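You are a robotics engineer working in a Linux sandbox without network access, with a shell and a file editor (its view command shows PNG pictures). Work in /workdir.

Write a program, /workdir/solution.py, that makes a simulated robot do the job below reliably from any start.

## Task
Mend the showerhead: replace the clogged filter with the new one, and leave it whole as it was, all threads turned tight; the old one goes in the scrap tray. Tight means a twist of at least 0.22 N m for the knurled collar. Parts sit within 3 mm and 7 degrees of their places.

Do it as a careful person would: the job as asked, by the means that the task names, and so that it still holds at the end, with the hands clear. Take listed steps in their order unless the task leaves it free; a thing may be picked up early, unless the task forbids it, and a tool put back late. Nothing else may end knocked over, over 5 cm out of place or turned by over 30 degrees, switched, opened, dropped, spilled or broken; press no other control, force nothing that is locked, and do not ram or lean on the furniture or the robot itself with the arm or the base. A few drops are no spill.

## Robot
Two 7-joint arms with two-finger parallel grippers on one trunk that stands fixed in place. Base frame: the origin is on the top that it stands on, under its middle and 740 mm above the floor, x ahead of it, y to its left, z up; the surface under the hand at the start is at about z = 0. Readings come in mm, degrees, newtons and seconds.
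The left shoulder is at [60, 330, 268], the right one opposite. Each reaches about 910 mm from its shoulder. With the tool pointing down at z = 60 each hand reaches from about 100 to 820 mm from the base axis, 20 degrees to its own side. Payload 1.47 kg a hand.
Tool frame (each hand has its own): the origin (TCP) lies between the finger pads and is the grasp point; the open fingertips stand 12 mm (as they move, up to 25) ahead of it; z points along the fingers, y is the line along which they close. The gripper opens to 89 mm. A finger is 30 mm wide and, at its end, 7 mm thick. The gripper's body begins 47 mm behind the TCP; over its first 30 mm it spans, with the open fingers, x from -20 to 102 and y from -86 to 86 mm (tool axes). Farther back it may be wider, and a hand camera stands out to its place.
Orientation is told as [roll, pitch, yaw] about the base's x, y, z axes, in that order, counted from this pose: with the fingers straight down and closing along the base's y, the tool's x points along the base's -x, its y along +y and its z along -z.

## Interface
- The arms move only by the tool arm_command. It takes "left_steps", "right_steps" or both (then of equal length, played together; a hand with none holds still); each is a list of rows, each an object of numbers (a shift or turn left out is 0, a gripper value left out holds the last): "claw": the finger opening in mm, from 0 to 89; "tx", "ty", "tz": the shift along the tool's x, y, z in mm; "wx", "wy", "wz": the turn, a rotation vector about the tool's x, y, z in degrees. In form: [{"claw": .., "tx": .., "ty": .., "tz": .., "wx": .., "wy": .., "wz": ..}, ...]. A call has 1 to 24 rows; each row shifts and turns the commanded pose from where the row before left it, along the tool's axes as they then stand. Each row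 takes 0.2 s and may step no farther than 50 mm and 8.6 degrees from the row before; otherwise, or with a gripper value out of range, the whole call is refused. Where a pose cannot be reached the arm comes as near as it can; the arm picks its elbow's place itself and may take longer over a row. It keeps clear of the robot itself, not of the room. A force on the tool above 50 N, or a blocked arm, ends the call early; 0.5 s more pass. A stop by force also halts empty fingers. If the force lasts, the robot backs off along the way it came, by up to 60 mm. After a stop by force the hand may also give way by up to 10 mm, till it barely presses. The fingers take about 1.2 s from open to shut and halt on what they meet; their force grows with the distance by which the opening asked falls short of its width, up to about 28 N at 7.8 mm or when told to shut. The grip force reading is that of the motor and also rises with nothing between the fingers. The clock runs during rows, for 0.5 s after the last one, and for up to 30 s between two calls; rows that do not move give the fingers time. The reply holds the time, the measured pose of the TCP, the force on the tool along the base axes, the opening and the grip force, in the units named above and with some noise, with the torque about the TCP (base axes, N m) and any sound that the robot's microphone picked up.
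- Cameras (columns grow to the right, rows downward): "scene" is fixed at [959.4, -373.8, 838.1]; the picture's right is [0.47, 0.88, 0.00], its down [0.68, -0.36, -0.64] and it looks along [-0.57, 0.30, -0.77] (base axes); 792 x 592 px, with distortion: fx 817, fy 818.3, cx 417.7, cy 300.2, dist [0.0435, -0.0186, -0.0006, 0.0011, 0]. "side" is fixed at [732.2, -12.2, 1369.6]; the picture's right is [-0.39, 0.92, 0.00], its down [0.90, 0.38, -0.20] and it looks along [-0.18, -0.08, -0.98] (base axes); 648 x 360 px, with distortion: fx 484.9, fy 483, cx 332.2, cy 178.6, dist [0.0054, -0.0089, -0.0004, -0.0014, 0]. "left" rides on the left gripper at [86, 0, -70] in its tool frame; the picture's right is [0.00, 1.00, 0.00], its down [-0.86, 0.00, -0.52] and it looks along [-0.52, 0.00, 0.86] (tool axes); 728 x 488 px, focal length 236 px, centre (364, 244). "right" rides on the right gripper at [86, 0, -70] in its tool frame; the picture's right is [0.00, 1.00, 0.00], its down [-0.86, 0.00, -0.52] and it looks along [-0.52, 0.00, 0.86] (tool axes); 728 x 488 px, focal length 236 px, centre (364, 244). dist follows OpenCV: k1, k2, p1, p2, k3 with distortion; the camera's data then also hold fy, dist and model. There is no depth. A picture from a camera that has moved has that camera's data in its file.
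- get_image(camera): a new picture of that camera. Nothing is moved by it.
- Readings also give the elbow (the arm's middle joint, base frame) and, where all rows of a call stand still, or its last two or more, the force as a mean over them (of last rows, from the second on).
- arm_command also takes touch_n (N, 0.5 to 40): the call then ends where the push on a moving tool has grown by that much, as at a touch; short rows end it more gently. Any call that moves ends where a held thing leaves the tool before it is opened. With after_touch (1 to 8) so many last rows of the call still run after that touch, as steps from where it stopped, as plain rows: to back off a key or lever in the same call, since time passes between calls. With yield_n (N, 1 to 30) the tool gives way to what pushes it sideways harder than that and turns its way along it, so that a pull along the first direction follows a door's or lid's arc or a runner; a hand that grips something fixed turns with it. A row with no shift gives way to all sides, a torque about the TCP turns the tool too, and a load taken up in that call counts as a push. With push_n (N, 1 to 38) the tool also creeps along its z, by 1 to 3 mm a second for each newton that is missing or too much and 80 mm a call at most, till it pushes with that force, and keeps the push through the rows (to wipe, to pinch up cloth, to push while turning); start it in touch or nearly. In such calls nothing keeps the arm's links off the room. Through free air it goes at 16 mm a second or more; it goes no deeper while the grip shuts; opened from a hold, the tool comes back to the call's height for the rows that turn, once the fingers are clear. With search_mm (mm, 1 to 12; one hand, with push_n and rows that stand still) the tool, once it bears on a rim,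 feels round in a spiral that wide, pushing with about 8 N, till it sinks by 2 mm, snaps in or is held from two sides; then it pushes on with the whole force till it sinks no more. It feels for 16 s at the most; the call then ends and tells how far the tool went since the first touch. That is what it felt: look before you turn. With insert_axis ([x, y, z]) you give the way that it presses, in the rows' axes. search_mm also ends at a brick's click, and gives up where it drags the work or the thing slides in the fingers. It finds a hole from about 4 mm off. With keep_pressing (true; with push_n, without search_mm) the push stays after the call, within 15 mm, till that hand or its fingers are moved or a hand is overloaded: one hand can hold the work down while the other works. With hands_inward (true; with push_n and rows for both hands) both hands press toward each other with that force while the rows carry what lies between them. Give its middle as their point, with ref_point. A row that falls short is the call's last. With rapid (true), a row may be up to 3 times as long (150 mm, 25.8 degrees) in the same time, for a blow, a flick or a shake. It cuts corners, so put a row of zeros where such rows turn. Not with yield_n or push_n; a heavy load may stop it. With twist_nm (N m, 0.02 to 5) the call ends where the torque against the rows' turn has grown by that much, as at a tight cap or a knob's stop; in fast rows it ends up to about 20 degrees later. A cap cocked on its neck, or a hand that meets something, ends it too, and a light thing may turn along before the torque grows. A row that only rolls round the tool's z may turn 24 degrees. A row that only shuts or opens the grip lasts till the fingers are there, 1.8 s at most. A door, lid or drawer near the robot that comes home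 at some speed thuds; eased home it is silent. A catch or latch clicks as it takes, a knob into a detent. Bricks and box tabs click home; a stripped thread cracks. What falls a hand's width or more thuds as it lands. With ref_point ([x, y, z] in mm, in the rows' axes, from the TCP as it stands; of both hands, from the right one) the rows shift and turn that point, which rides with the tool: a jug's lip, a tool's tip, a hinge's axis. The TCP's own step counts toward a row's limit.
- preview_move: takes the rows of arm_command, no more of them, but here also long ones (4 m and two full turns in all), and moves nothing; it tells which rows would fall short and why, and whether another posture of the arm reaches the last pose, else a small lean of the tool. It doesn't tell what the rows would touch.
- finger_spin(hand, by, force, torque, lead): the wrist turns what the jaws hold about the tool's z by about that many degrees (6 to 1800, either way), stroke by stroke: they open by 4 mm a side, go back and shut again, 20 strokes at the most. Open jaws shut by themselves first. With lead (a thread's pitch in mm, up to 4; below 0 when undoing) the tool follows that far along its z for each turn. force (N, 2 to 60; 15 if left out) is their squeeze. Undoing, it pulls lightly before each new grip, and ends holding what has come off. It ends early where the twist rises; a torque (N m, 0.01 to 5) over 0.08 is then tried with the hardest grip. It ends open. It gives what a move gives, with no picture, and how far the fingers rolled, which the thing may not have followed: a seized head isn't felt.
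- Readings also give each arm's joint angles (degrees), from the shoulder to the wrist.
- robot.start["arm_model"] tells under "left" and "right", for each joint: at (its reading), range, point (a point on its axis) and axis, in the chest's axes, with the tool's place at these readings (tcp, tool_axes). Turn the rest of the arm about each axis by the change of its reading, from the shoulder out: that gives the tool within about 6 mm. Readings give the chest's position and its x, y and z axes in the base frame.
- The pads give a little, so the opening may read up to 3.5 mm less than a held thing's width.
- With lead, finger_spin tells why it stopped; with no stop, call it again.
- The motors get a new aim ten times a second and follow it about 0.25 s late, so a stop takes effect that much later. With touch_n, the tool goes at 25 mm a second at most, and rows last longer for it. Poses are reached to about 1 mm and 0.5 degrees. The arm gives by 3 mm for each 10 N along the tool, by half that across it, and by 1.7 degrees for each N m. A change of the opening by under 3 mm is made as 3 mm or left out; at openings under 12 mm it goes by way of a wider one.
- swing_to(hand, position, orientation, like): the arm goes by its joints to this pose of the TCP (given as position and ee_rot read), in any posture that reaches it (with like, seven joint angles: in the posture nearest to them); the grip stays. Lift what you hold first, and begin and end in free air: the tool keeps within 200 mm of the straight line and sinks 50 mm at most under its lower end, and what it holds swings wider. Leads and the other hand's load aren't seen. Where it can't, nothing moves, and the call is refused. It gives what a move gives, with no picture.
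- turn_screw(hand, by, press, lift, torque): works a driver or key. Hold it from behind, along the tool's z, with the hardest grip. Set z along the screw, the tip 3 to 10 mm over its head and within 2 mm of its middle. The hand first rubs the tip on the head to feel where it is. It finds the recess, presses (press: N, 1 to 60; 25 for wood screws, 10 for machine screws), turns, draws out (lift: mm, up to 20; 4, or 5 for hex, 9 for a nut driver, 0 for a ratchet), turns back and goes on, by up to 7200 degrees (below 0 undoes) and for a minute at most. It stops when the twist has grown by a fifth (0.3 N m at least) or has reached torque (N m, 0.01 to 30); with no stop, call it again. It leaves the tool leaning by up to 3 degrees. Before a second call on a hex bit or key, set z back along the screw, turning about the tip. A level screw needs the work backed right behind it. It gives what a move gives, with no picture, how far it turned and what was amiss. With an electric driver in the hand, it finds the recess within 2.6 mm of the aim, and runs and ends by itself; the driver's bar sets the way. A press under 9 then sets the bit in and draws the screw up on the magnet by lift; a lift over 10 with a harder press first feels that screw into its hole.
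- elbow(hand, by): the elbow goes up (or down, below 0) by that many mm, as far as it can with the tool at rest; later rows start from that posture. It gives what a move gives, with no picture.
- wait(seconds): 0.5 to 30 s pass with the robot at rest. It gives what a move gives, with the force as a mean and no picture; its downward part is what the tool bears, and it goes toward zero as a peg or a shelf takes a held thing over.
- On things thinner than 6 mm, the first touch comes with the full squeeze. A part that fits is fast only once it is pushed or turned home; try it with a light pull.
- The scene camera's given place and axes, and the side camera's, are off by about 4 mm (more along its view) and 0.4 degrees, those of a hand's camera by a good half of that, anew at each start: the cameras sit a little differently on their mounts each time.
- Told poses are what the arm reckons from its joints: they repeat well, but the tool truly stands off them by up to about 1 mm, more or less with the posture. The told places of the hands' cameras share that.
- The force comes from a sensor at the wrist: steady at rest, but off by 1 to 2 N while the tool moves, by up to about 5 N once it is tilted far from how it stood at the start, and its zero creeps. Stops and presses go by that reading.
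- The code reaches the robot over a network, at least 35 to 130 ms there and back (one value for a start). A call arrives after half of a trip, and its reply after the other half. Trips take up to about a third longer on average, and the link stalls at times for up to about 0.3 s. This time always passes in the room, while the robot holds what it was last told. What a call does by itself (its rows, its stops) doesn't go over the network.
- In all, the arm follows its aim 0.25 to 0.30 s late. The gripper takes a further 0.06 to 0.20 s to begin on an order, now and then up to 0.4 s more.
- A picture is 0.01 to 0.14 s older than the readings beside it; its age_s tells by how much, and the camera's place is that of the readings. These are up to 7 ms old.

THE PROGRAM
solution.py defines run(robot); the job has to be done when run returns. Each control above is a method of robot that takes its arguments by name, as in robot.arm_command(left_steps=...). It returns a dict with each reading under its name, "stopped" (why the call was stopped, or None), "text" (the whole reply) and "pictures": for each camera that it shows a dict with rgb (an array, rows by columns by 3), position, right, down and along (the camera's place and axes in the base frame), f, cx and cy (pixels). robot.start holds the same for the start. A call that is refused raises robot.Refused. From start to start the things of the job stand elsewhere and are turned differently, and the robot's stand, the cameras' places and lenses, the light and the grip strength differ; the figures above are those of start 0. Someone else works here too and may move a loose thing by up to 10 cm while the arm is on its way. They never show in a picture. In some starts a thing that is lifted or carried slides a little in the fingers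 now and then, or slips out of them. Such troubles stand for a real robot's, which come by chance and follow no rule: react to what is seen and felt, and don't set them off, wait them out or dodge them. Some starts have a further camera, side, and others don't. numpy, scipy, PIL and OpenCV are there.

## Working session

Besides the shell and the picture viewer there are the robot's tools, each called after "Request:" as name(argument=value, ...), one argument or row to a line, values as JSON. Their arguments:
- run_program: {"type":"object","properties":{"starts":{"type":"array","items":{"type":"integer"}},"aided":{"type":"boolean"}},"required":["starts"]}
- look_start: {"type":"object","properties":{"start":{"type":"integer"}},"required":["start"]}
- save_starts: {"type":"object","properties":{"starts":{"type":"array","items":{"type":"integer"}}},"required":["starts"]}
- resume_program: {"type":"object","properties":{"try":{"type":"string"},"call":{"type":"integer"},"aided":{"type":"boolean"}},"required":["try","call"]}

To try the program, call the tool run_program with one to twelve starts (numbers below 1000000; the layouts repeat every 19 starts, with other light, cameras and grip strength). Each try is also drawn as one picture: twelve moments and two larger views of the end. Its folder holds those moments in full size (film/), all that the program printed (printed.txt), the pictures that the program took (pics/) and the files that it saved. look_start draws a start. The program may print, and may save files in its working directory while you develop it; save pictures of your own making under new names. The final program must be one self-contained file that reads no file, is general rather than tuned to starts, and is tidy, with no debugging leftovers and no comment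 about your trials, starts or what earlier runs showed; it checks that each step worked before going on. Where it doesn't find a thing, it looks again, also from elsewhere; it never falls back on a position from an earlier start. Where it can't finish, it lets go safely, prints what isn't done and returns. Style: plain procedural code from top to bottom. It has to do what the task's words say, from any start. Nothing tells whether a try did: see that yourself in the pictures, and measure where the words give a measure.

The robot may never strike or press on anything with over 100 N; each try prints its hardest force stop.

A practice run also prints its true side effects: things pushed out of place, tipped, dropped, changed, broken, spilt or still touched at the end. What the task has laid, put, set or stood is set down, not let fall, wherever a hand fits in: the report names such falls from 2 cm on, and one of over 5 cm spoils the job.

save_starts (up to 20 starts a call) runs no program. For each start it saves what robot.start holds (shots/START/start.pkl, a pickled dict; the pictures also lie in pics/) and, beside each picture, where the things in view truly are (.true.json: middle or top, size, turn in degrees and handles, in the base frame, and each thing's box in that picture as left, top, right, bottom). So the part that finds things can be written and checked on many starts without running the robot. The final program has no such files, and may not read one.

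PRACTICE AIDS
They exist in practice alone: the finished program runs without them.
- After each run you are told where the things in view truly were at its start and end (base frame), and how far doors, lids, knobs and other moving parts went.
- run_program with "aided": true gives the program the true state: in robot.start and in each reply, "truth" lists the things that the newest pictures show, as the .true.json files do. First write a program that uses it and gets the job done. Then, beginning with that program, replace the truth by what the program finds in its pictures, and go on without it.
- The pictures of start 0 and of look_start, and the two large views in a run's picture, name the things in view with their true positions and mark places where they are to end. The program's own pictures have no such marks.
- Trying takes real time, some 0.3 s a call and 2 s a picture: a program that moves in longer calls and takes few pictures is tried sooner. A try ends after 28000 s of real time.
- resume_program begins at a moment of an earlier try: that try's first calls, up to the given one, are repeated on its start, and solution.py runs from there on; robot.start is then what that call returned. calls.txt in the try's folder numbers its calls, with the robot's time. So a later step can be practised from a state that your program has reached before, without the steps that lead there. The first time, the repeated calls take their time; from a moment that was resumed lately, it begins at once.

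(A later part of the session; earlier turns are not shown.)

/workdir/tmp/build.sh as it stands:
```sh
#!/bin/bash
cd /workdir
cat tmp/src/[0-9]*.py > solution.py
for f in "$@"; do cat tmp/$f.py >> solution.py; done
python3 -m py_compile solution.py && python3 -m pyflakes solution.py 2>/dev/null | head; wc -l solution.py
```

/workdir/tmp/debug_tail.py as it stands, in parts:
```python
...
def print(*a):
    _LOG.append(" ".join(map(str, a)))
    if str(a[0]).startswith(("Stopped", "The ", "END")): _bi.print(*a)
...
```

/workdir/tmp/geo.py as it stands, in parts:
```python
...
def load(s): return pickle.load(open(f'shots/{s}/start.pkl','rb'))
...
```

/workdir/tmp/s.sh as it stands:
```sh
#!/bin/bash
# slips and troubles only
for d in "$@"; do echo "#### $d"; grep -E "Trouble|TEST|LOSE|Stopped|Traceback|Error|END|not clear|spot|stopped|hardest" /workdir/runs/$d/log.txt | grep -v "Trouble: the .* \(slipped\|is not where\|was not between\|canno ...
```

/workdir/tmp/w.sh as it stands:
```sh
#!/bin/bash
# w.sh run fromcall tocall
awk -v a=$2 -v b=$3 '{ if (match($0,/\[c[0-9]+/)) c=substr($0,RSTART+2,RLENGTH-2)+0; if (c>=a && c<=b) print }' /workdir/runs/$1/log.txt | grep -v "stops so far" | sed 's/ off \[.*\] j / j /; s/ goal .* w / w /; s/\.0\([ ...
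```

Request:
run_program(
  starts=[144,145,146,147,148,149,150,151,152,153,154,161],
  aided=true,
)

```text
start 144: the program ran to its end; ended at 659 s after 364 calls; force stops 0; side effects: none; picture: runs/057_start144/film.png
truly, at the start (base frame, mm): new filter middle [319.0, 69.0, 30.0], turned -45.0 degrees; spray face middle [225.0, 0.0, 96.0], turned -90.0 degrees; knurled collar middle [225.0, 0.0, 79.0], turned -90.0 degrees; scrap tray top [88.0, -162.0, 4.0], turned -123.0 degrees; leaflet middle [532.0, 22.0, 133.0], turned -84.0 degrees; tape measure middle [595.0, -280.0, 33.0], turned -3.0 degrees; scrap tray middle [88.0, -162.0, 14.0], turned -123.0 degrees
truly, at the end (base frame, mm): spray face middle [226.0, 0.0, 96.0], turned -87.0 degrees; knurled collar middle [225.0, 0.0, 79.0], turned 22.0 degrees; clogged filter middle [102.0, -146.0, 34.0], turned -90.0 degrees; scrap tray top [88.0, -162.0, 4.0], turned -123.0 degrees; leaflet middle [532.0, 22.0, 133.0], turned -84.0 degrees; tape measure middle [595.0, -280.0, 33.0], turned -3.0 degrees; small spray bottle trigger middle [645.0, -511.0, 180.0], turned to -0.0 degrees (shut 0.0, open 20.0)
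truly, parts that move: small spray bottle trigger turns from 0 (shut) to 20 (open) degrees: -0 at the start, -0 to -0 on the way, -0 at the end
The collar is tightened with 0.44 N m.
The new filter is in, the showerhead is whole and tight, and the clogged filter is in the scrap tray.
END [c364 p72 t659] cpu 141

start 145: the program ran to its end; ended at 934 s after 609 calls; force stops 0; side effects: shower filter old was dropped, not set down; picture: runs/057_start145/film.png
truly, at the start (base frame, mm): new filter middle [367.0, 342.0, 30.0], turned -140.0 degrees; spray face middle [301.0, 194.0, 96.0], turned -135.0 degrees; knurled collar middle [301.0, 194.0, 79.0], turned -135.0 degrees; scrap tray top [132.0, 78.0, 4.0], turned -137.0 degrees; leaflet middle [485.0, 61.0, 133.0], turned -140.0 degrees; scrap tray middle [132.0, 78.0, 14.0], turned -137.0 degrees
truly, at the end (base frame, mm): spray face middle [300.0, 195.0, 96.0], turned -150.0 degrees; knurled collar middle [61.0, 170.0, 28.0], turned -83.0 degrees; clogged filter middle [96.0, 71.0, 21.0], turned -63.0 degrees; scrap tray top [131.0, 78.0, 4.0], turned -137.0 degrees; leaflet middle [485.0, 61.0, 133.0], turned -140.0 degrees; tape measure middle [364.0, -265.0, 33.0], turned -48.0 degrees
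truly, parts that move: small spray bottle trigger turns from 0 (shut) to 20 (open) degrees: -0 at the start, -0 to -0 on the way, -0 at the end
Stopped: the left hand finds no way to [  53.  167.   97.    0.  -30. -339.]. Not done: putting the showerhead together with the new filter; getting the clogged filter into the scrap tray.
END [c609 p100 t934] cpu 255

start 146: the program ran to its end; ended at 695 s after 356 calls; force stops 0; side effects: none; picture: runs/057_start146/film.png
truly, at the start (base frame, mm): new filter middle [167.0, -162.0, 30.0], turned -67.0 degrees; spray face middle [500.0, -75.0, 96.0], turned 0.0 degrees; knurled collar middle [500.0, -75.0, 79.0], turned 0.0 degrees; scrap tray top [751.0, -77.0, 4.0], turned 20.0 degrees; leaflet middle [457.0, 166.0, 133.0], turned 13.0 degrees
truly, at the end (base frame, mm): spray face middle [501.0, -75.0, 96.0], turned -1.0 degrees; knurled collar middle [500.0, -75.0, 79.0], turned 110.0 degrees; clogged filter middle [748.0, -66.0, 21.0], turned 59.0 degrees; scrap tray top [750.0, -76.0, 4.0], turned 19.0 degrees; leaflet middle [457.0, 166.0, 133.0], turned 13.0 degrees; scrap tray middle [750.0, -76.0, 14.0], turned 19.0 degrees; tape measure middle [780.0, 295.0, 33.0], turned 87.0 degrees
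The collar is tightened with 0.46 N m.
The new filter is in, the showerhead is whole and tight, and the clogged filter is in the scrap tray.
END [c356 p68 t695] cpu 129

start 147: the program ran to its end; ended at 830 s after 446 calls; force stops 0; side effects: none; picture: runs/057_start147/film.png
truly, at the start (base frame, mm): new filter middle [272.0, 133.0, 30.0], turned -155.0 degrees; spray face middle [175.0, 50.0, 96.0], turned -90.0 degrees; knurled collar middle [175.0, 50.0, 79.0], turned -90.0 degrees; scrap tray top [172.0, -130.0, 4.0], turned -58.0 degrees; leaflet middle [492.0, 64.0, 133.0], turned -89.0 degrees; tape measure middle [545.0, -230.0, 33.0], turned -3.0 degrees; scrap tray middle [172.0, -130.0, 14.0], turned -58.0 degrees
truly, at the end (base frame, mm): spray face middle [175.0, 50.0, 96.0], turned -91.0 degrees; knurled collar middle [175.0, 50.0, 79.0], turned 133.0 degrees; clogged filter middle [174.0, -130.0, 34.0], turned -81.0 degrees; scrap tray top [172.0, -130.0, 4.0], turned -58.0 degrees; leaflet middle [492.0, 64.0, 133.0], turned -89.0 degrees; scrap tray middle [172.0, -130.0, 14.0], turned -58.0 degrees; tape measure middle [545.0, -230.0, 33.0], turned -3.0 degrees
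The collar is tightened with 0.55 N m.
The new filter is in, the showerhead is whole and tight, and the clogged filter is in the scrap tray.
END [c446 p78 t830] cpu 178

start 148: the program ran to its end; ended at 589 s after 308 calls; force stops 0; side effects: none; picture: runs/057_start148/film.png
truly, at the start (base frame, mm): new filter middle [94.0, -16.0, 30.0], turned 52.0 degrees; spray face middle [275.0, -250.0, 96.0], turned -90.0 degrees; knurled collar middle [275.0, -250.0, 79.0], turned -90.0 degrees; scrap tray top [237.0, -547.0, 4.0], turned -103.0 degrees; scrap tray middle [237.0, -547.0, 14.0], turned -103.0 degrees; leaflet middle [573.0, -241.0, 133.0], turned -91.0 degrees; tape measure middle [645.0, -530.0, 33.0], turned -3.0 degrees
truly, at the end (base frame, mm): spray face middle [275.0, -250.0, 96.0], turned -89.0 degrees; knurled collar middle [275.0, -250.0, 79.0], turned 24.0 degrees; clogged filter middle [238.0, -550.0, 34.0], turned -90.0 degrees; scrap tray top [237.0, -547.0, 4.0], turned -103.0 degrees; leaflet middle [573.0, -241.0, 133.0], turned -91.0 degrees
The collar is tightened with 0.55 N m.
The new filter is in, the showerhead is whole and tight, and the clogged filter is in the scrap tray.
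END [c308 p55 t589] cpu 97

start 149: the program ran to its end; ended at 786 s after 404 calls; force stops 0; side effects: none; picture: runs/057_start149/film.png
truly, at the start (base frame, mm): new filter middle [355.0, -132.0, 30.0], turned -26.0 degrees; spray face middle [550.0, -25.0, 96.0], turned 0.0 degrees; knurled collar middle [550.0, -25.0, 79.0], turned 0.0 degrees; scrap tray top [820.0, 82.0, 4.0], turned 8.0 degrees; leaflet middle [475.0, 190.0, 133.0], turned 17.0 degrees
truly, at the end (base frame, mm): spray face middle [550.0, -25.0, 96.0], turned 0.0 degrees; knurled collar middle [550.0, -25.0, 79.0], turned -126.0 degrees; clogged filter middle [791.0, 76.0, 34.0], turned 50.0 degrees; scrap tray top [820.0, 82.0, 4.0], turned 8.0 degrees; leaflet middle [475.0, 190.0, 133.0], turned 17.0 degrees; tape measure middle [830.0, 345.0, 33.0], turned 87.0 degrees; scrap tray middle [820.0, 82.0, 14.0], turned 8.0 degrees
truly, parts that move: small spray bottle trigger turns from 0 (shut) to 20 (open) degrees: -0 at the start, -0 to -0 on the way, -0 at the end
The collar is tightened with 0.43 N m.
The new filter is in, the showerhead is whole and tight, and the clogged filter is in the scrap tray.
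END [c404 p72 t786] cpu 160

start 150: the program ran to its end; ended at 716 s after 374 calls; force stops 0; side effects: none; picture: runs/057_start150/film.png
truly, at the start (base frame, mm): new filter middle [26.0, 92.0, 30.0], turned 103.0 degrees; spray face middle [175.0, 150.0, 96.0], turned -90.0 degrees; knurled collar middle [175.0, 150.0, 79.0], turned -90.0 degrees; scrap tray top [143.0, -60.0, 4.0], turned -72.0 degrees; leaflet middle [495.0, 202.0, 133.0], turned -83.0 degrees; scrap tray middle [143.0, -60.0, 14.0], turned -72.0 degrees; tape measure middle [545.0, -130.0, 33.0], turned -3.0 degrees
truly, at the end (base frame, mm): spray face middle [176.0, 150.0, 96.0], turned -90.0 degrees; knurled collar middle [175.0, 150.0, 79.0], turned 28.0 degrees; clogged filter middle [155.0, -60.0, 21.0], turned 2.0 degrees; scrap tray top [144.0, -58.0, 4.0], turned -72.0 degrees; scrap tray middle [144.0, -58.0, 14.0], turned -72.0 degrees; leaflet middle [495.0, 202.0, 133.0], turned -83.0 degrees; tape measure middle [545.0, -130.0, 33.0], turned -3.0 degrees
truly, parts that move: small spray bottle trigger turns from 0 (shut) to 20 (open) degrees: -0 at the start, -0 to -0 on the way, -0 at the end
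The collar is tightened with 0.51 N m.
The new filter is in, the showerhead is whole and tight, and the clogged filter is in the scrap tray.
END [c374 p69 t716] cpu 136

start 151: the program ran to its end; ended at 849 s after 458 calls; force stops 0; side effects: none; picture: runs/057_start151/film.png
truly, at the start (base frame, mm): new filter middle [366.0, -291.0, 30.0], turned 143.0 degrees; spray face middle [400.0, -75.0, 96.0], turned 0.0 degrees; knurled collar middle [400.0, -75.0, 79.0], turned 0.0 degrees; scrap tray top [697.0, 47.0, 4.0], turned -12.0 degrees; leaflet middle [376.0, 107.0, 133.0], turned 0.0 degrees
truly, at the end (base frame, mm): spray face middle [400.0, -75.0, 96.0], turned -101.0 degrees; knurled collar middle [400.0, -75.0, 79.0], turned 60.0 degrees; clogged filter middle [696.0, 46.0, 34.0], turned 0.0 degrees; scrap tray top [697.0, 47.0, 4.0], turned -12.0 degrees; leaflet middle [376.0, 107.0, 133.0], turned 0.0 degrees; scrap tray middle [697.0, 47.0, 14.0], turned -12.0 degrees; tape measure middle [681.0, 295.0, 33.0], turned 87.0 degrees
The collar is tightened with 0.53 N m.
The new filter is in, the showerhead is whole and tight, and the clogged filter is in the scrap tray.
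END [c458 p89 t849] cpu 182

start 152: the program ran to its end; ended at 598 s after 310 calls; force stops 0; side effects: none; picture: runs/057_start152/film.png
truly, at the start (base frame, mm): new filter middle [269.0, -78.0, 30.0], turned 75.0 degrees; spray face middle [400.0, -75.0, 96.0], turned 0.0 degrees; knurled collar middle [400.0, -75.0, 79.0], turned 0.0 degrees; scrap tray top [696.0, -2.0, 4.0], turned -7.0 degrees; leaflet middle [284.0, 122.0, 133.0], turned 6.0 degrees
truly, at the end (base frame, mm): spray face middle [401.0, -75.0, 96.0], turned -1.0 degrees; knurled collar middle [400.0, -75.0, 79.0], turned 109.0 degrees; clogged filter middle [696.0, 2.0, 34.0], turned 20.0 degrees; scrap tray top [696.0, -2.0, 4.0], turned -7.0 degrees; scrap tray middle [696.0, -2.0, 14.0], turned -7.0 degrees; tape measure middle [681.0, 295.0, 33.0], turned 87.0 degrees; leaflet middle [284.0, 122.0, 133.0], turned 6.0 degrees
The collar is tightened with 0.76 N m.
The new filter is in, the showerhead is whole and tight, and the clogged filter is in the scrap tray.
END [c310 p55 t598] cpu 98

start 153: the program ran to its end; ended at 947 s after 521 calls; force stops 0; side effects: none; picture: runs/057_start153/film.png
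truly, at the start (base frame, mm): new filter middle [210.0, -17.0, 30.0], turned 151.0 degrees; spray face middle [275.0, -250.0, 96.0], turned -90.0 degrees; knurled collar middle [275.0, -250.0, 79.0], turned -90.0 degrees; scrap tray top [257.0, -485.0, 4.0], turned -116.0 degrees; scrap tray middle [257.0, -485.0, 14.0], turned -116.0 degrees; leaflet middle [527.0, -234.0, 133.0], turned -87.0 degrees; tape measure middle [645.0, -530.0, 33.0], turned -3.0 degrees; small spray bottle trigger middle [696.0, -761.0, 180.0], turned to -0.0 degrees (shut 0.0, open 20.0)
truly, at the end (base frame, mm): spray face middle [275.0, -250.0, 96.0], turned -70.0 degrees; knurled collar middle [275.0, -250.0, 79.0], turned 23.0 degrees; clogged filter middle [267.0, -462.0, 34.0], turned -90.0 degrees; scrap tray top [257.0, -485.0, 4.0], turned -116.0 degrees; leaflet middle [527.0, -234.0, 133.0], turned -87.0 degrees
truly, parts that move: small spray bottle trigger turns from 0 (shut) to 20 (open) degrees: -0 at the start, -0 to -0 on the way, -0 at the end
The collar is tightened with 0.52 N m.
The new filter is in, the showerhead is whole and tight, and the clogged filter is in the scrap tray.
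END [c521 p101 t946] cpu 223

start 154: the program ran to its end; ended at 678 s after 369 calls; force stops 0; side effects: none; picture: runs/057_start154/film.png
truly, at the start (base frame, mm): new filter middle [378.0, -42.0, 30.0], turned 43.0 degrees; spray face middle [500.0, -75.0, 96.0], turned 0.0 degrees; knurled collar middle [500.0, -75.0, 79.0], turned 0.0 degrees; scrap tray top [705.0, -99.0, 4.0], turned 22.0 degrees; leaflet middle [508.0, 167.0, 133.0], turned 7.0 degrees
truly, at the end (base frame, mm): spray face middle [501.0, -75.0, 96.0], turned -2.0 degrees; knurled collar middle [500.0, -75.0, 79.0], turned -141.0 degrees; clogged filter middle [709.0, -99.0, 34.0], turned -1.0 degrees; scrap tray top [705.0, -99.0, 4.0], turned 22.0 degrees; leaflet middle [508.0, 167.0, 133.0], turned 7.0 degrees; scrap tray middle [705.0, -99.0, 14.0], turned 22.0 degrees
The collar is tightened with 0.63 N m.
The new filter is in, the showerhead is whole and tight, and the clogged filter is in the scrap tray.
END [c369 p64 t678] cpu 112

start 161: the program ran to its end; ended at 677 s after 357 calls; force stops 0; side effects: none; picture: runs/057_start161/film.png
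truly, at the start (base frame, mm): new filter middle [458.0, 262.0, 30.0], turned 102.0 degrees; spray face middle [301.0, 194.0, 96.0], turned -135.0 degrees; knurled collar middle [301.0, 194.0, 79.0], turned -135.0 degrees; scrap tray top [153.0, 94.0, 4.0], turned -165.0 degrees; leaflet middle [468.0, 9.0, 133.0], turned -145.0 degrees; scrap tray middle [153.0, 94.0, 14.0], turned -165.0 degrees
truly, at the end (base frame, mm): spray face middle [301.0, 195.0, 96.0], turned -135.0 degrees; knurled collar middle [301.0, 194.0, 79.0], turned -7.0 degrees; clogged filter middle [150.0, 96.0, 34.0], turned -115.0 degrees; scrap tray top [153.0, 94.0, 4.0], turned -165.0 degrees; leaflet middle [468.0, 9.0, 133.0], turned -145.0 degrees; tape measure middle [364.0, -265.0, 33.0], turned -48.0 degrees; scrap tray middle [153.0, 94.0, 14.0], turned -165.0 degrees
The collar is tightened with 0.51 N m.
The new filter is in, the showerhead is whole and tight, and the clogged filter is in the scrap tray.
END [c357 p67 t677] cpu 125
```

```bash
cd /workdir; tmp/s.sh 057_start145; tmp/w.sh 057_start145 130 215 200 | grep -v ROUTE | head -60
```

```text
#### 057_start145
spot [c13] new filter 0.6 ([371,334,30],[0,0,1])
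TEST SLIP [c140] old filter [168,100,127] pitch 0
spot [c146] old filter 0.52 ([99,69,21.5],[-0.92,-0.38,0])
spot PULL [c155] old filter [94.9,71.5,21.5] [-0.92,-0.4,-0]
spot PULLED [c155] False [94.9,71.5,21.5] [-0.92,-0.4,-0] TRUE [96,71,21] tilt 91
LOSE [c155] old filter cannot be taken where it seems to be [] [94.9,71.5,21.5] TRUE [96,71,21] tilt 91
spot [c164] old filter 0.38 ([95,69,21.5],[-0.92,-0.38,0])
LOSE [c177] new filter absent [0.14,0.14] [371,334,30] TRUE [290,353,30] tilt 0
spot [c188] new filter 0.54 ([293,353,30],[0,0,1])
LOSE [c230] disc slipped  [] [420.8,218.6,79.6] TRUE [420,219,5] tilt 0
LOSE [c235] disc absent [0.09,0.2] [300.5,194.5,101.5] TRUE [420,219,5] tilt 0
spot [c239] disc 0.71 ([421,219,4.5],[0,0,1])
TEST SLIP [c304] collar [244,30,156] pitch 0
spot [c310] collar 0.65 ([247,36,10.2],[0,0,1])
TEST SLIP [c329] collar [291,104,168] pitch 0
LOSE [c336] collar absent [0.4,0.5] [300.5,194.5,85] TRUE [371,141,10] tilt 180
spot [c340] collar 0.62 ([372,138,10.2],[0,0,1])
spot PULL [c350] collar [371.6,140.7,10.2] [-0.01,0,-1]
spot PULLED [c370] True [441.6,213.6,10.3] [-0,0.01,-1] TRUE [442,214,10] tilt 180
Trouble: the collar lay too cramped to be taken.
Trouble: the left arm was held up: out of reach.
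Trouble: the left hand finds no way to [  44.  169.  113.    0.  -35. -355.].
TEST SLIP [c398] collar [139,222,232] pitch -27 w 57.7
Trouble: the left arm was held up: the held thing left the tool.
Trouble: the left hand finds no way to [ 202.  282.   97.    0.  -40. -294.].
Trouble: the left hand finds no way to [ 202.  282.   97.    0.  -40. -294.].
Trouble: the left hand finds no way to [ 202.  282.   97.    0.  -40. -294.].
Trouble: the left hand finds no way to [ 202.  282.   97.    0.  -40. -294.].
Trouble: the left hand finds no way to [ 161.  224.  113.    0.  -40. -134.].
Trouble: the left hand finds no way to [-18. 172. 113.   0. -40. -14.].
Trouble: the left hand finds no way to [  53.  167.   97.    0.  -30. -339.].
Trouble: the left hand finds no way to [  52.  166.   97.    0.  -40. -339.].
Trouble: the left hand finds no way to [  52.  166.   97.    0.  -40. -339.].
Trouble: the left hand finds no way to [  52.  166.   97.    0.  -40. -339.].
Trouble: the left hand finds no way to [  53.  167.   97.    0.   30. -159.].
Trouble: the left hand finds no way to [  53.  167.   97.    0.  -30. -339.].
Trouble: the left hand finds no way to [  53.  167.   97.    0.  -30. -339.].
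Trouble: the left hand finds no way to [  53.  167.   97.    0.  -30. -339.].
Trouble: the left hand finds no way to [  53.  167.   97.    0.  -30. -339.].
Trouble: the left hand finds no way to [  53.  167.   97.    0.   30. -159.].
Trouble: the left hand finds no way to [  53.  167.   97.    0.   30. -159.].
Trouble: the left hand finds no way to [  53.  167.   97.    0.   30. -159.].
Trouble: the left hand finds no way to [  52.  166.   97.    0.  -40. -339.].
Trouble: the left hand finds no way to [  53.  167.   97.    0.  -30. -339.].
Trouble: the left hand finds no way to [ 53. 167.  97.   0. -30.  21.].
Trouble: the left hand finds no way to [  53.  167.   97.    0.  -30. -339.].
Stopped: the left hand finds no way to [  53.  167.   97.    0.  -30. -339.]. Not done: putting the showerhead together with the n
END [c609] cpu 255
travel [c131 p21 t260] right [300,194,150,0,0,250] j [45,26,24,98,-12,58,3] elb 40
sight [c133 p22 t261] old filter right [0.74,0.77] head [300.5,194.5,73.9] [-0,0,1] TRUE [301,194,74] tilt 0 yaw -135.0
move [c135 p22 t268] False [299.8,194.4,107.4,0,0.2,-110] w 54.4 
extra: arm_command {'heard': 'thud'}
TEST SLIP [c140 p22 t276] old filter [168,100,127] pitch 0 w 0.0
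LOSE [c142 p22 t280] old filter slipped out of the fingers [] [167.7,99.8,126.5] TRUE [301,194,74] tilt 0 yaw -135.0
Trouble: the old filter slipped out of the fingers.
spot [c146 p26 t280] old filter 0.52 ([99,69,21.5],[-0.92,-0.38,0])
travel [c149 p26 t293] right [99,69,100,0,0,240] j [49,-1,36,141,1,40,24] elb 4
sight [c151 p27 t294] old filter right [0.7] tray [94.9,71.5,21.5] [-0.92,-0.4,-0] TRUE [96,71,21] tilt 91 yaw -63.0
spot PULL [c155 p31 t294] old filter [94.9,71.5,21.5] [-0.92,-0.4,-0]
spot PULLED [c155 p31 t294] False [94.9,71.5,21.5] [-0.92,-0.4,-0] TRUE [96,71,21] tilt 91 yaw -63.0
LOSE [c155 p31 t294] old filter cannot be taken where it seems to be [] [94.9,71.5,21.5] TRUE [96,71,21] tilt 91 yaw -63.0
Trouble: the old filter cannot be taken where it seems to be.
travel [c158 p31 t307] left [360,130,420,0,0,-161] j [4,-22,22,105,8,95,44] elb 50
travel [c160 p31 t312] right [310,-80,340,0,0,127] j [17,-27,21,122,10,83,89] elb 58
spot [c164 p35 t312] old filter 0.38 ([95,69,21.5],[-0.92,-0.38,0])
travel [c167 p35 t326] right [95,69,100,0,0,220] j [44,-2,42,142,2,39,43] elb 5
sight [c169 p36 t328] old filter right [0.74] tray [95.3,71.3,21.5] [-0.91,-0.41,-0.01] TRUE [96,71,21] tilt 91 yaw -63.0
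== [c169 p36 t328] put_together [] cpu 79
make_way left [510,80,340,0,-0,-209] j [8,8,24,90,-3,83,2] elb [145.1,296.9,551.1]
travel [c175 p36 t340] right [370,333,106,0,15,250] j [47,53,29,68,-28,50,8] elb 57
LOSE [c177 p37 t341] new filter is not where it was expected [0.14,0.14] [371,334,30] TRUE [290,353,30] tilt 0 yaw -140.0
Trouble: the new filter is not where it was expected.
travel [c179 p37 t349] left [510,180,420,0,0,134] j [0,2,19,83,-1,95,-26] elb 3
make_way left [560,380,420,-0,0,-145] j [-10,9,5,75,-1,97,30] elb [155.2,342.2,549.9]
travel [c184 p37 t359] right [460,-30,340,0,0,102] j [32,4,5,94,0,82,115] elb 2
spot [c188 p41 t359] new filter 0.54 ([293,353,30],[0,0,1])
travel [c191 p41 t370] left [293,353,100,0,0,320] j [-19,-40,17,172,14,48,124] elb 50
sight [c193 p42 t371] new filter left [0.89] table [292.7,352.6,29.9] [-0.01,-0,1] TRUE [290,353,30] tilt 0 yaw -140.0
preview: right hand would fall short: row 15,17,18,19,20,21,22,23,24 (row 15: the arm would meet the other arm; short by 5.0 mm and 1.0 degrees; no clear posture reaches the last pose from here; it do
make_way left [510,380,340,-0,-0,-139] j [-8,-5,1,104,0,81,35] elb [87,332,563.9]
travel [c199 p42 t385] right [292,351,106,0,15,250] j [52,50,29,73,-29,48,16] elb 60
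sight [c201 p43 t386] new filter right [0.91] table [290,353.6,30] [-0,-0,1] TRUE [290,353,30] tilt 0 yaw -140.0
move [c203 p43 t391] False [289.9,352.1,66.9,-0.1,14.9,-110] w 53.6 
sight [c205 p44 t392] new filter right [0.87] table [289.8,353,30] [-0.01,-0,1] TRUE [290,353,30] tilt 0 yaw -140.0
travel [c209 p44 t400] right [285,151,195,0,15,-110] j [25,5,40,123,-3,38,-3] elb 17
grip  [c211 p45 t401] new filter [0.64,0.64] in hand [-8.6,-0.1,35.9] 14.7 change [-0.2,-0.1,0.4] -> [284.8,151.9,157.6] TRUE [285,152,158] tilt 0 yaw -140.0
move [c213 p45 t411] True [300.9,193.5,110.4,-0.1,15,-110] w 33.7 [301.1,194.5,73.5]
```

View /workdir/runs/057_start145/film.png

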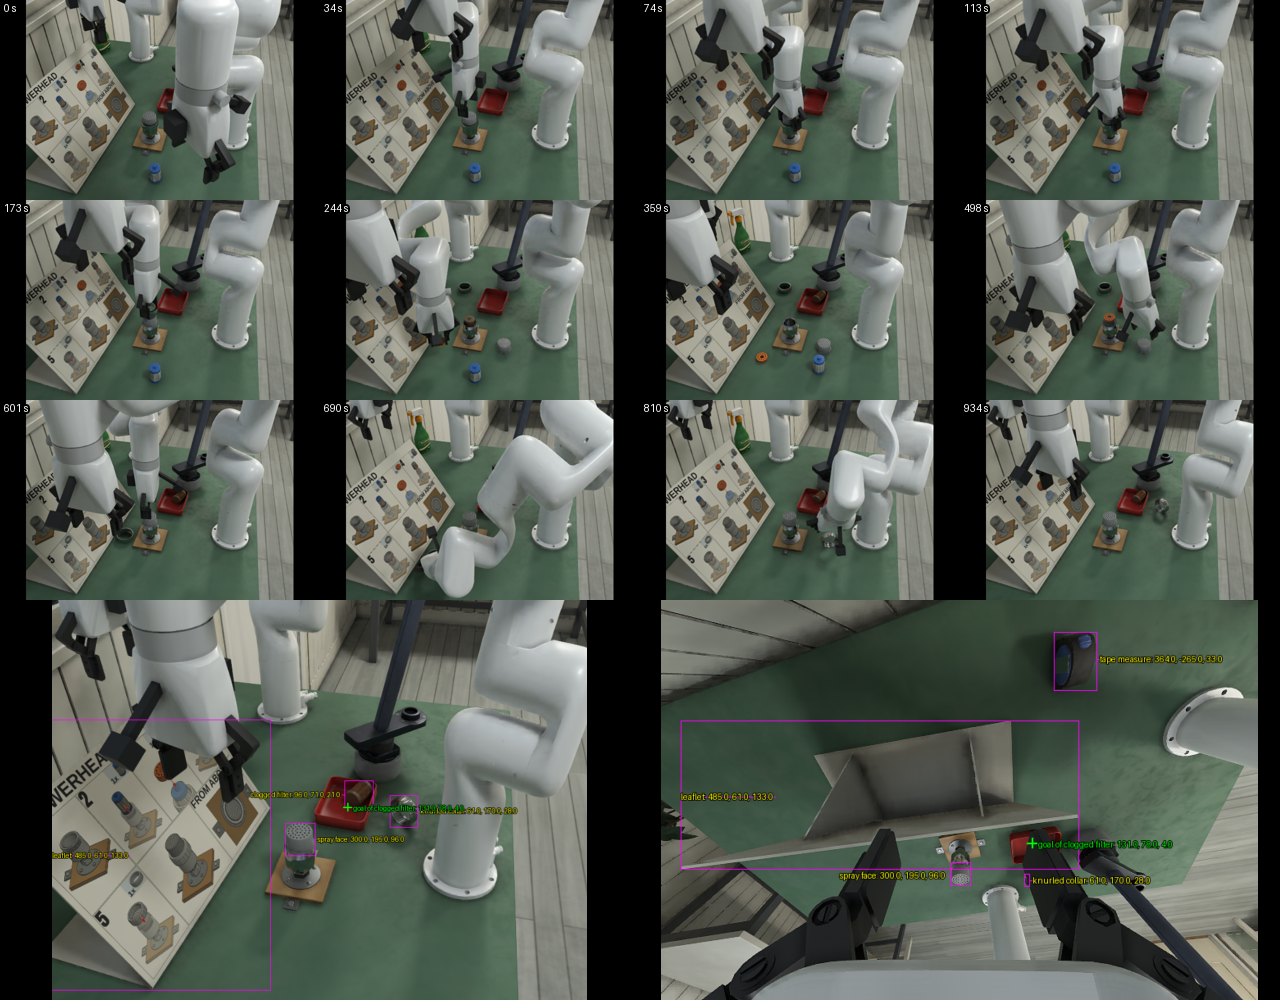

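```bash
cd /workdir; tmp/w.sh 057_start145 368 500 300 | grep -v "^ROUTE" | cut -c1-290 | head -80
```

```text
travel [c368 p83 t660] right [442,211,100,0,0,120] j [56,46,-1,72,1,63,114] elb 3
sight [c370 p84 t661] collar right [0.79] table [441.6,213.6,10.3] [-0,0.01,-1] TRUE [442,214,10] tilt 180 yaw -130.0
spot PULLED [c370 p84 t661] True [441.6,213.6,10.3] [-0,0.01,-1] TRUE [442,214,10] tilt 180 yaw -130.0
Trouble: the collar lay too cramped to be taken.
preview: left hand would fall short: row 18,19,20,21,22,23,24 (row 18: the arm would meet the other arm; short by 20.0 mm and 6.0 degrees; another posture of the arm reaches the last pose)
make_way right [460,-80,340,0,0,-240] j [40,-1,-8,100,-0,82,92] elb [100.1,-306,561.9]
travel [c378 p84 t680] left [442,222,97,0,55,85] j [127,-17,-135,137,50,59,-141] elb 58
sight [c380 p85 t681] collar left [0.74] table [441.7,214.7,10.3] [-0,-0,-1] TRUE [442,214,10] tilt 180 yaw -130.0
move [c382 p85 t687] False [442.9,224,27.1,0.2,54.9,-275.1] w 75.5 
sight [c384 p86 t688] collar left [0.78] table [441.5,214.9,10.2] [-0,-0,-1] TRUE [442,214,10] tilt 180 yaw -130.0
extra: arm_command {'left hand out of reach,approached as far as the arm can': 'row 2 (row 2: joint 1,2 at its end (1 is at the shoulder); short by 20.0 mm and 7.0 degrees)'}
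Trouble: the left arm was held up: out of reach.
preview: left hand would fall short: row 1,2,3,4,5,6,7,8,9,10,11,12,13,14,15,16,17,18,19,20,21,22,23,24 (row 1: joint 1,2 at its end (1 is at the shoulder); short by 7.0 mm and 3.0 degrees; another posture of the arm reaches the last pose)
preview: left hand would fall short: row 2,3,4,5,6,7,8,9,10,11,12,13,14,15,16,17,18,19,20,21,22,23,24 (row 2: joint 1,2 at its end (1 is at the shoulder); short by 7.0 mm and 3.0 degrees; another posture of the arm reaches the last pose)
preview: left hand would fall short: row 1,2,3,5,6,7,8,9,10,11,12,13,14,15,16,17,18,19,20,21,22,23,24 (row 1: joint 1,2 at its end (1 is at the shoulder); short by 4.0 mm and 1.0 degrees; another posture of the arm reaches the last pose)
preview: left hand would fall short: row 1,2,3,4,5,6,7,8,9,10,11,12,13,14,15,16,17,18,19,20,21,22,23,24 (row 1: joint 1,2 at its end (1 is at the shoulder); short by 7.0 mm and 3.0 degrees; another posture of the arm reaches the last pose)
Trouble: the left hand finds no way to [  44.  169.  113.    0.  -35. -355.].
extra: arm_command {'left hand out of reach,approached as far as the arm can': "row 11 (row 11: the arm would meet the robot's body; short by 3.0 mm and 4.0 degrees)"}
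TEST SLIP [c398 p86 t707] collar [139,222,232] pitch -27 w 57.7
Trouble: the left arm was held up: the held thing left the tool.
travel [c402 p86 t716] left [212,282,113,0,-35,-115] j [151,39,-169,172,31,78,28] elb 35
grip  [c404 p87 t717] collar [0.8,0.8] in hand [-8.7,0.7,17.4] -125.4 change [-0.1,0.7,0.1] -> [204.9,266.4,104.4] TRUE [204,267,103] tilt 90 yaw -25.0
move [c406 p87 t723] True [211.3,281.5,38.9,-0.1,-35.4,-115] w 57.7 [204.7,265.7,29.8]
sight [c409 p88 t726] collar left [0.8] table [213.5,261.5,28.9] [-0.43,-0.9,-0] TRUE [212,262,28] tilt 90 yaw -26.0
travel [c415 p88 t736] left [216,267,97,0,-30,-116] j [155,42,-162,174,37,72,31] elb 57
sight [c417 p89 t736] collar left [0.69] table [213.7,260.9,28.8] [-0.42,-0.91,0] TRUE [213,262,28] tilt 90 yaw -25.0
move [c419 p89 t742] False [216.7,266.4,39.8,0,-30,-115] w 75.5 
sight [c421 p90 t743] collar left [0.74] table [213.8,261.6,29] [-0.43,-0.9,-0.01] TRUE [213,262,28] tilt 90 yaw -25.0
travel [c427 p90 t752] left [207,272,115,0,-30,-115] j [153,49,-164,174,34,79,32] elb 58
grip  [c429 p91 t753] collar [0.79,0.8] in hand [0.3,0.8,12.5] -120.2 change [-0.2,0.8,0.2] -> [205.4,265.7,103.5] TRUE [204,267,103] tilt 89 yaw -26.0
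move [c431 p91 t759] True [207.1,272.4,40,-0.1,-30.1,-114.6] w 55.9 [205.3,266.6,29]
sight [c434 p92 t761] collar left [0.79] table [205.3,266.7,28.9] [-0.41,-0.91,-0] TRUE [204,267,28] tilt 90 yaw -24.0
travel [c439 p92 t770] left [208,272,97,0,-30,-114] j [152,46,-161,176,37,75,30] elb 64
sight [c441 p93 t772] collar left [0.71] table [205.1,266,28.9] [-0.41,-0.91,-0] TRUE [204,267,28] tilt 90 yaw -24.0
move [c443 p93 t778] False [207,271,39.7,-0.2,-30.1,-114.1] w 76.2 
sight [c445 p94 t779] collar left [0.74] table [205.3,266.9,29] [-0.41,-0.91,-0.01] TRUE [204,267,28] tilt 90 yaw -24.0
travel [c450 p94 t787] left [206,295,115,0,-31,-114] j [145,47,-163,173,32,80,26] elb 62
grip  [c452 p95 t788] collar [0.81,0.81] in hand [0.9,0.8,12] -120.5 change [-0.6,0.8,0.2] -> [205.1,289.5,104] TRUE [204,290,103] tilt 90 yaw -25.0
move [c454 p95 t794] True [207,294.7,40,0,-30.4,-114.2] w 55.9 [205.5,289.6,29.2]
sight [c457 p96 t797] collar left [0.77] table [205.5,289.4,29.1] [-0.41,-0.91,-0.01] TRUE [204,290,28] tilt 90 yaw -24.0
preview: left hand would fall short: row 21,22,23,24 (row 21: joint 1,2 at its end (1 is at the shoulder); short by 15.0 mm and 11.0 degrees; no clear posture reaches the last pose from here; it does with the tool turned by [-6,12,7] degrees about the base axes)
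preview: left hand would fall short: row 21,22,23,24 (row 21: joint 1,2 at its end (1 is at the shoulder); short by 9.0 mm and 12.0 degrees; no clear posture reaches the last pose from here; it does with the tool turned by [-6,12,7] degrees about the base axes)
preview: left hand would fall short: row 21,22,23,24 (row 21: joint 1,2 at its end (1 is at the shoulder); short by 21.0 mm and 9.0 degrees; no clear posture reaches the last pose from here; it does with the tool turned by [-6,12,7] degrees about the base axes)
preview: left hand would fall short: row 19,20,21,22,23,24 (row 19: joint 1,2 at its end (1 is at the shoulder); short by 3.0 mm and 2.0 degrees; no clear posture reaches the last pose from here; it does with the tool turned by [-6,12,7] degrees about the base axes)
Trouble: the left hand finds no way to [ 202.  282.   97.    0.  -40. -294.].
preview: left hand would fall short: row 21,22,23,24 (row 21: joint 1,2 at its end (1 is at the shoulder); short by 15.0 mm and 11.0 degrees; no clear posture reaches the last pose from here; it does with the tool turned by [-6,12,7] degrees about the base axes)
preview: left hand would fall short: row 21,22,23,24 (row 21: joint 1,2 at its end (1 is at the shoulder); short by 9.0 mm and 12.0 degrees; no clear posture reaches the last pose from here; it does with the tool turned by [-6,12,7] degrees about the base axes)
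preview: left hand would fall short: row 21,22,23,24 (row 21: joint 1,2 at its end (1 is at the shoulder); short by 21.0 mm and 9.0 degrees; no clear posture reaches the last pose from here; it does with the tool turned by [-6,12,7] degrees about the base axes)
preview: left hand would fall short: row 19,20,21,22,23,24 (row 19: joint 1,2 at its end (1 is at the shoulder); short by 3.0 mm and 2.0 degrees; no clear posture reaches the last pose from here; it does with the tool turned by [-6,12,7] degrees about the base axes)
Trouble: the left hand finds no way to [ 202.  282.   97.    0.  -40. -294.].
preview: left hand would fall short: row 21,22,23,24 (row 21: joint 1,2 at its end (1 is at the shoulder); short by 15.0 mm and 11.0 degrees; no clear posture reaches the last pose from here; it does with the tool turned by [-6,12,7] degrees about the base axes)
preview: left hand would fall short: row 21,22,23,24 (row 21: joint 1,2 at its end (1 is at the shoulder); short by 9.0 mm and 12.0 degrees; no clear posture reaches the last pose from here; it does with the tool turned by [-6,12,7] degrees about the base axes)
preview: left hand would fall short: row 21,22,23,24 (row 21: joint 1,2 at its end (1 is at the shoulder); short by 21.0 mm and 9.0 degrees; no clear posture reaches the last pose from here; it does with the tool turned by [-6,12,7] degrees about the base axes)
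preview: left hand would fall short: row 19,20,21,22,23,24 (row 19: joint 1,2 at its end (1 is at the shoulder); short by 3.0 mm and 2.0 degrees; no clear posture reaches the last pose from here; it does with the tool turned by [-6,12,7] degrees about the base axes)
Trouble: the left hand finds no way to [ 202.  282.   97.    0.  -40. -294.].
preview: left hand would fall short: row 21,22,23,24 (row 21: joint 1,2 at its end (1 is at the shoulder); short by 15.0 mm and 11.0 degrees; no clear posture reaches the last pose from here; it does with the tool turned by [-6,12,7] degrees about the base axes)
preview: left hand would fall short: row 21,22,23,24 (row 21: joint 1,2 at its end (1 is at the shoulder); short by 9.0 mm and 12.0 degrees; no clear posture reaches the last pose from here; it does with the tool turned by [-6,12,7] degrees about the base axes)
preview: left hand would fall short: row 21,22,23,24 (row 21: joint 1,2 at its end (1 is at the shoulder); short by 21.0 mm and 9.0 degrees; no clear posture reaches the last pose from here; it does with the tool turned by [-6,12,7] degrees about the base axes)
preview: left hand would fall short: row 22,23,24 (row 22: joint 1,2 at its end (1 is at the shoulder); short by 18.0 mm and 10.0 degrees; no clear posture reaches the last pose from here; it does with the tool turned by [-6,12,7] degrees about the base axes)
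Trouble: the left hand finds no way to [ 202.  282.   97.    0.  -40. -294.].
travel [c483 p96 t826] left [209,297,97,0,-40,-114] j [135,30,-159,169,34,78,18] elb 53
sight [c485 p97 t827] collar left [0.78] table [205.4,289.2,28.9] [-0.4,-0.92,0] TRUE [204,290,28] tilt 90 yaw -24.0
move [c487 p97 t833] False [208.4,295.7,38.2,0.1,-40.1,-113.8] w 76.2 
sight [c489 p98 t834] collar left [0.76] table [205.4,289.3,28.8] [-0.38,-0.92,0] TRUE [204,290,28] tilt 90 yaw -24.0
preview: left hand would fall short: row 16,17,18 (row 16: the arm would meet the robot's body; short by 4.0 mm and 0.0 degrees; no clear posture reaches the last pose from here; it does with the tool turned by [8,8,-10] degrees about the base axes)
preview: left hand would fall short: row 17,18,19 (row 17: the arm would meet the robot's body; short by 4.0 mm and 0.0 degrees; no clear posture reaches the last pose from here; it does with the tool turned by [8,8,-10] degrees about the base axes)
preview: left hand would fall short: row 17,18,19 (row 17: the arm would meet the robot's body; short by 4.0 mm and 0.0 degrees; no clear posture reaches the last pose from here; it does with the tool turned by [8,8,-10] degrees about the base axes)
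preview: left hand would fall short: row 18,19,20 (row 18: the arm would meet the robot's body; short by 4.0 mm and 0.0 degrees; no clear posture reaches the last pose from here; it does with the tool turned by [8,8,-10] degrees about the base axes)
Trouble: the left hand finds no way to [ 161.  224.  113.    0.  -40. -134.].
preview: left hand would fall short: row 16,17,18,19,20,21,22,23,24 (row 16: joint 1,2 at its end (1 is at the shoulder); short by 21.0 mm and 5.0 degrees; another posture of the arm reaches the last pose)
preview: left hand would fall short: row 6,7,8,9,10,11,12,13,14,15,16,17,18,19,20,21,22,23,24 (row 6: the arm would meet the robot's body; short by 17.0 mm and 9.0 degrees; another posture of the arm reaches the last pose)
preview: left hand would fall short: row 16,17,18,19,20,21,22,23,24 (row 16: joint 1,2 at its end (1 is at the shoulder); short by 20.0 mm and 20.0 degrees; another posture of the arm reaches the last pose)
preview: left hand would fall short: row 4,5,6,7,8,9,10,11,12,13,14,15,16,17,18,19,20,21,22,23,24 (row 4: the arm would meet the robot's body; short by 15.0 mm and 6.0 degrees; another posture of the arm reaches the last pose)
Trouble: the left hand finds no way to [-18. 172. 113.   0. -40. -14.].
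preview: left hand would fall short: row 9,10,11,12,13,14,15,16,17,18,19,20,21,22,23,24 (row 9: the arm would meet the robot's body; short by 27.0 mm and 9.0 degrees; another posture of the arm reaches the last pose)
preview: left hand would fall short: row 5,6,7,8,9,10,11,12,13,14,15,16,17,18,19,20,21,22,23,24 (row 5: the arm would meet the robot's body; short by 26.0 mm and 4.0 degrees; another posture of the arm reaches the last pose)
```

```bash
cd /workdir; python3 - <<'EOF'
import re,glob,os
for f in sorted(glob.glob('runs/0[45]*/log.txt')):
    t=open(f).read()
    js=[[float(x) for x in m.split(',')] for m in re.findall(r'travel.* j \[([^\]]*)\]',t)]
    n=sum(abs(j[2])>90 for j in js)
    nw=t.count('finds no way')
    if n or nw: print(f.split('/')[1], len(js),'flipped',n,'noway',nw, 'joint-end', len(re.findall(r'at its end',t)), 'STOP' if 'Stopped' in t else '')
print(len(glob.glob('runs/0[45]*/log.txt')))
EOF
python3 - <<'EOF'
import pickle,glob
s=pickle.load(open(glob.glob('/workdir/shots/*/start.pkl')[0],'rb'))
for h in ('left','right'):
    print(h,[ (j['at'],j['range']) for j in s['arm_model'][h]['joints']] if isinstance(s['arm_model'][h],dict) and 'joints' in s['arm_model'][h] else s['arm_model'][h])
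EOF
```

```text
041_start48 36 flipped 26 noway 0 joint-end 0 
041_start55 38 flipped 1 noway 0 joint-end 0 
041_start58 32 flipped 0 noway 1 joint-end 0 
041_start60 25 flipped 22 noway 0 joint-end 0 
042_start67 25 flipped 21 noway 0 joint-end 0 
043_start75 21 flipped 17 noway 0 joint-end 0 
046_start38 37 flipped 0 noway 2 joint-end 0 STOP
048_start38 14 flipped 7 noway 0 joint-end 0 
049_start56 16 flipped 1 noway 0 joint-end 0 
051_start52 14 flipped 1 noway 0 joint-end 0 
052_start201 71 flipped 3 noway 0 joint-end 0 STOP
054_start120 50 flipped 2 noway 0 joint-end 0 STOP
054_start122 43 flipped 0 noway 1 joint-end 0 
054_start126 37 flipped 0 noway 1 joint-end 0 
054_start128 56 flipped 0 noway 1 joint-end 0 
055_start132 29 flipped 25 noway 0 joint-end 0 
055_start136 31 flipped 28 noway 0 joint-end 0 
055_start138 38 flipped 0 noway 1 joint-end 4 
057_start145 43 flipped 9 noway 24 joint-end 63 STOP
057_start151 38 flipped 33 noway 0 joint-end 0 
057_start152 25 flipped 21 noway 0 joint-end 0 
83
left {'at': [76.76, -35.83, -45.66, 126.26, -25.05, 81.41, -138.86], 'range': [[-175.0, 175.0], [-116.0, 118.0], [-175.0, 175.0], [-3.0, 181.0], [-175.0, 175.0], [-95.0, 178.0], [-175.0, 175.0]], 'point': [[60.0, 330.0, 0.0], [60.0, 330.0, 0.0], [20.7, 496.9, 237.6], [64.1, 476.6, 259.1], [348.8, 271.9, 277.2], [348.8, 271.9, 277.2], [406.1, 222.0, 180.2]], 'axis': [[0.0, 0.0, -1.0], [0.9734, 0.229, 0.0], [0.134, -0.5698, -0.8108], [0.5476, 0.7245, -0.4186], [-0.7453, 0.6497, 0.1496], [0.6571, 0.7538, 0.0001], [0.0002, -0.0003, 1.0]], 'slides': [False, False, False, False, False, False, False], 'tcp': [406.1, 222.0, 30.4], 'tool_axes': [[-1.0, -0.001, 0.0002], [-0.001, 1.0, 0.0003], [-0.0002, 0.0003, -1.0]]}
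right {'at': [54.0, -19.28, -15.91, 114.53, -5.2, 84.1, -140.49], 'range': [[-175.0, 175.0], [-116.0, 118.0], [-175.0, 175.0], [-3.0, 181.0], [-175.0, 175.0], [-95.0, 178.0], [-175.0, 175.0]], 'point': [[60.0, -330.0, 0.0], [60.0, -330.0, 0.0], [3.1, -408.3, 276.6], [42.8, -378.2, 293.3], [316.4, -162.0, 334.8], [316.4, -162.0, 334.8], [375.0, -113.6, 237.8]], 'axis': [[0.0, 0.0, 1.0], [-0.809, 0.5878, 0.0], [-0.1941, -0.2672, 0.9439], [-0.626, 0.7746, 0.0905], [0.7677, 0.6324, -0.1029], [-0.6358, 0.7719, 0.0004], [-0.0004, 0.0002, -1.0]], 'slides': [False, False, False, False, False, False, False], 'tcp': [374.9, -113.6, 88.0], 'tool_axes': [[-1.0, 0.0005, 0.0004], [0.0005, 1.0, 0.0002], [-0.0004, 0.0002, -1.0]]}
```

```bash
cd /workdir; tmp/build.sh; awk 'length>120' solution.py; grep -n -i "truth\|pickle\|open(\|debug\|TEST" solution.py; md5sum solution.py; cp solution.py tmp/final_candidate2.py
```

```text
1810 solution.py
aa8942aa6f46ecbfe73097dc9a8069bc  solution.py
```

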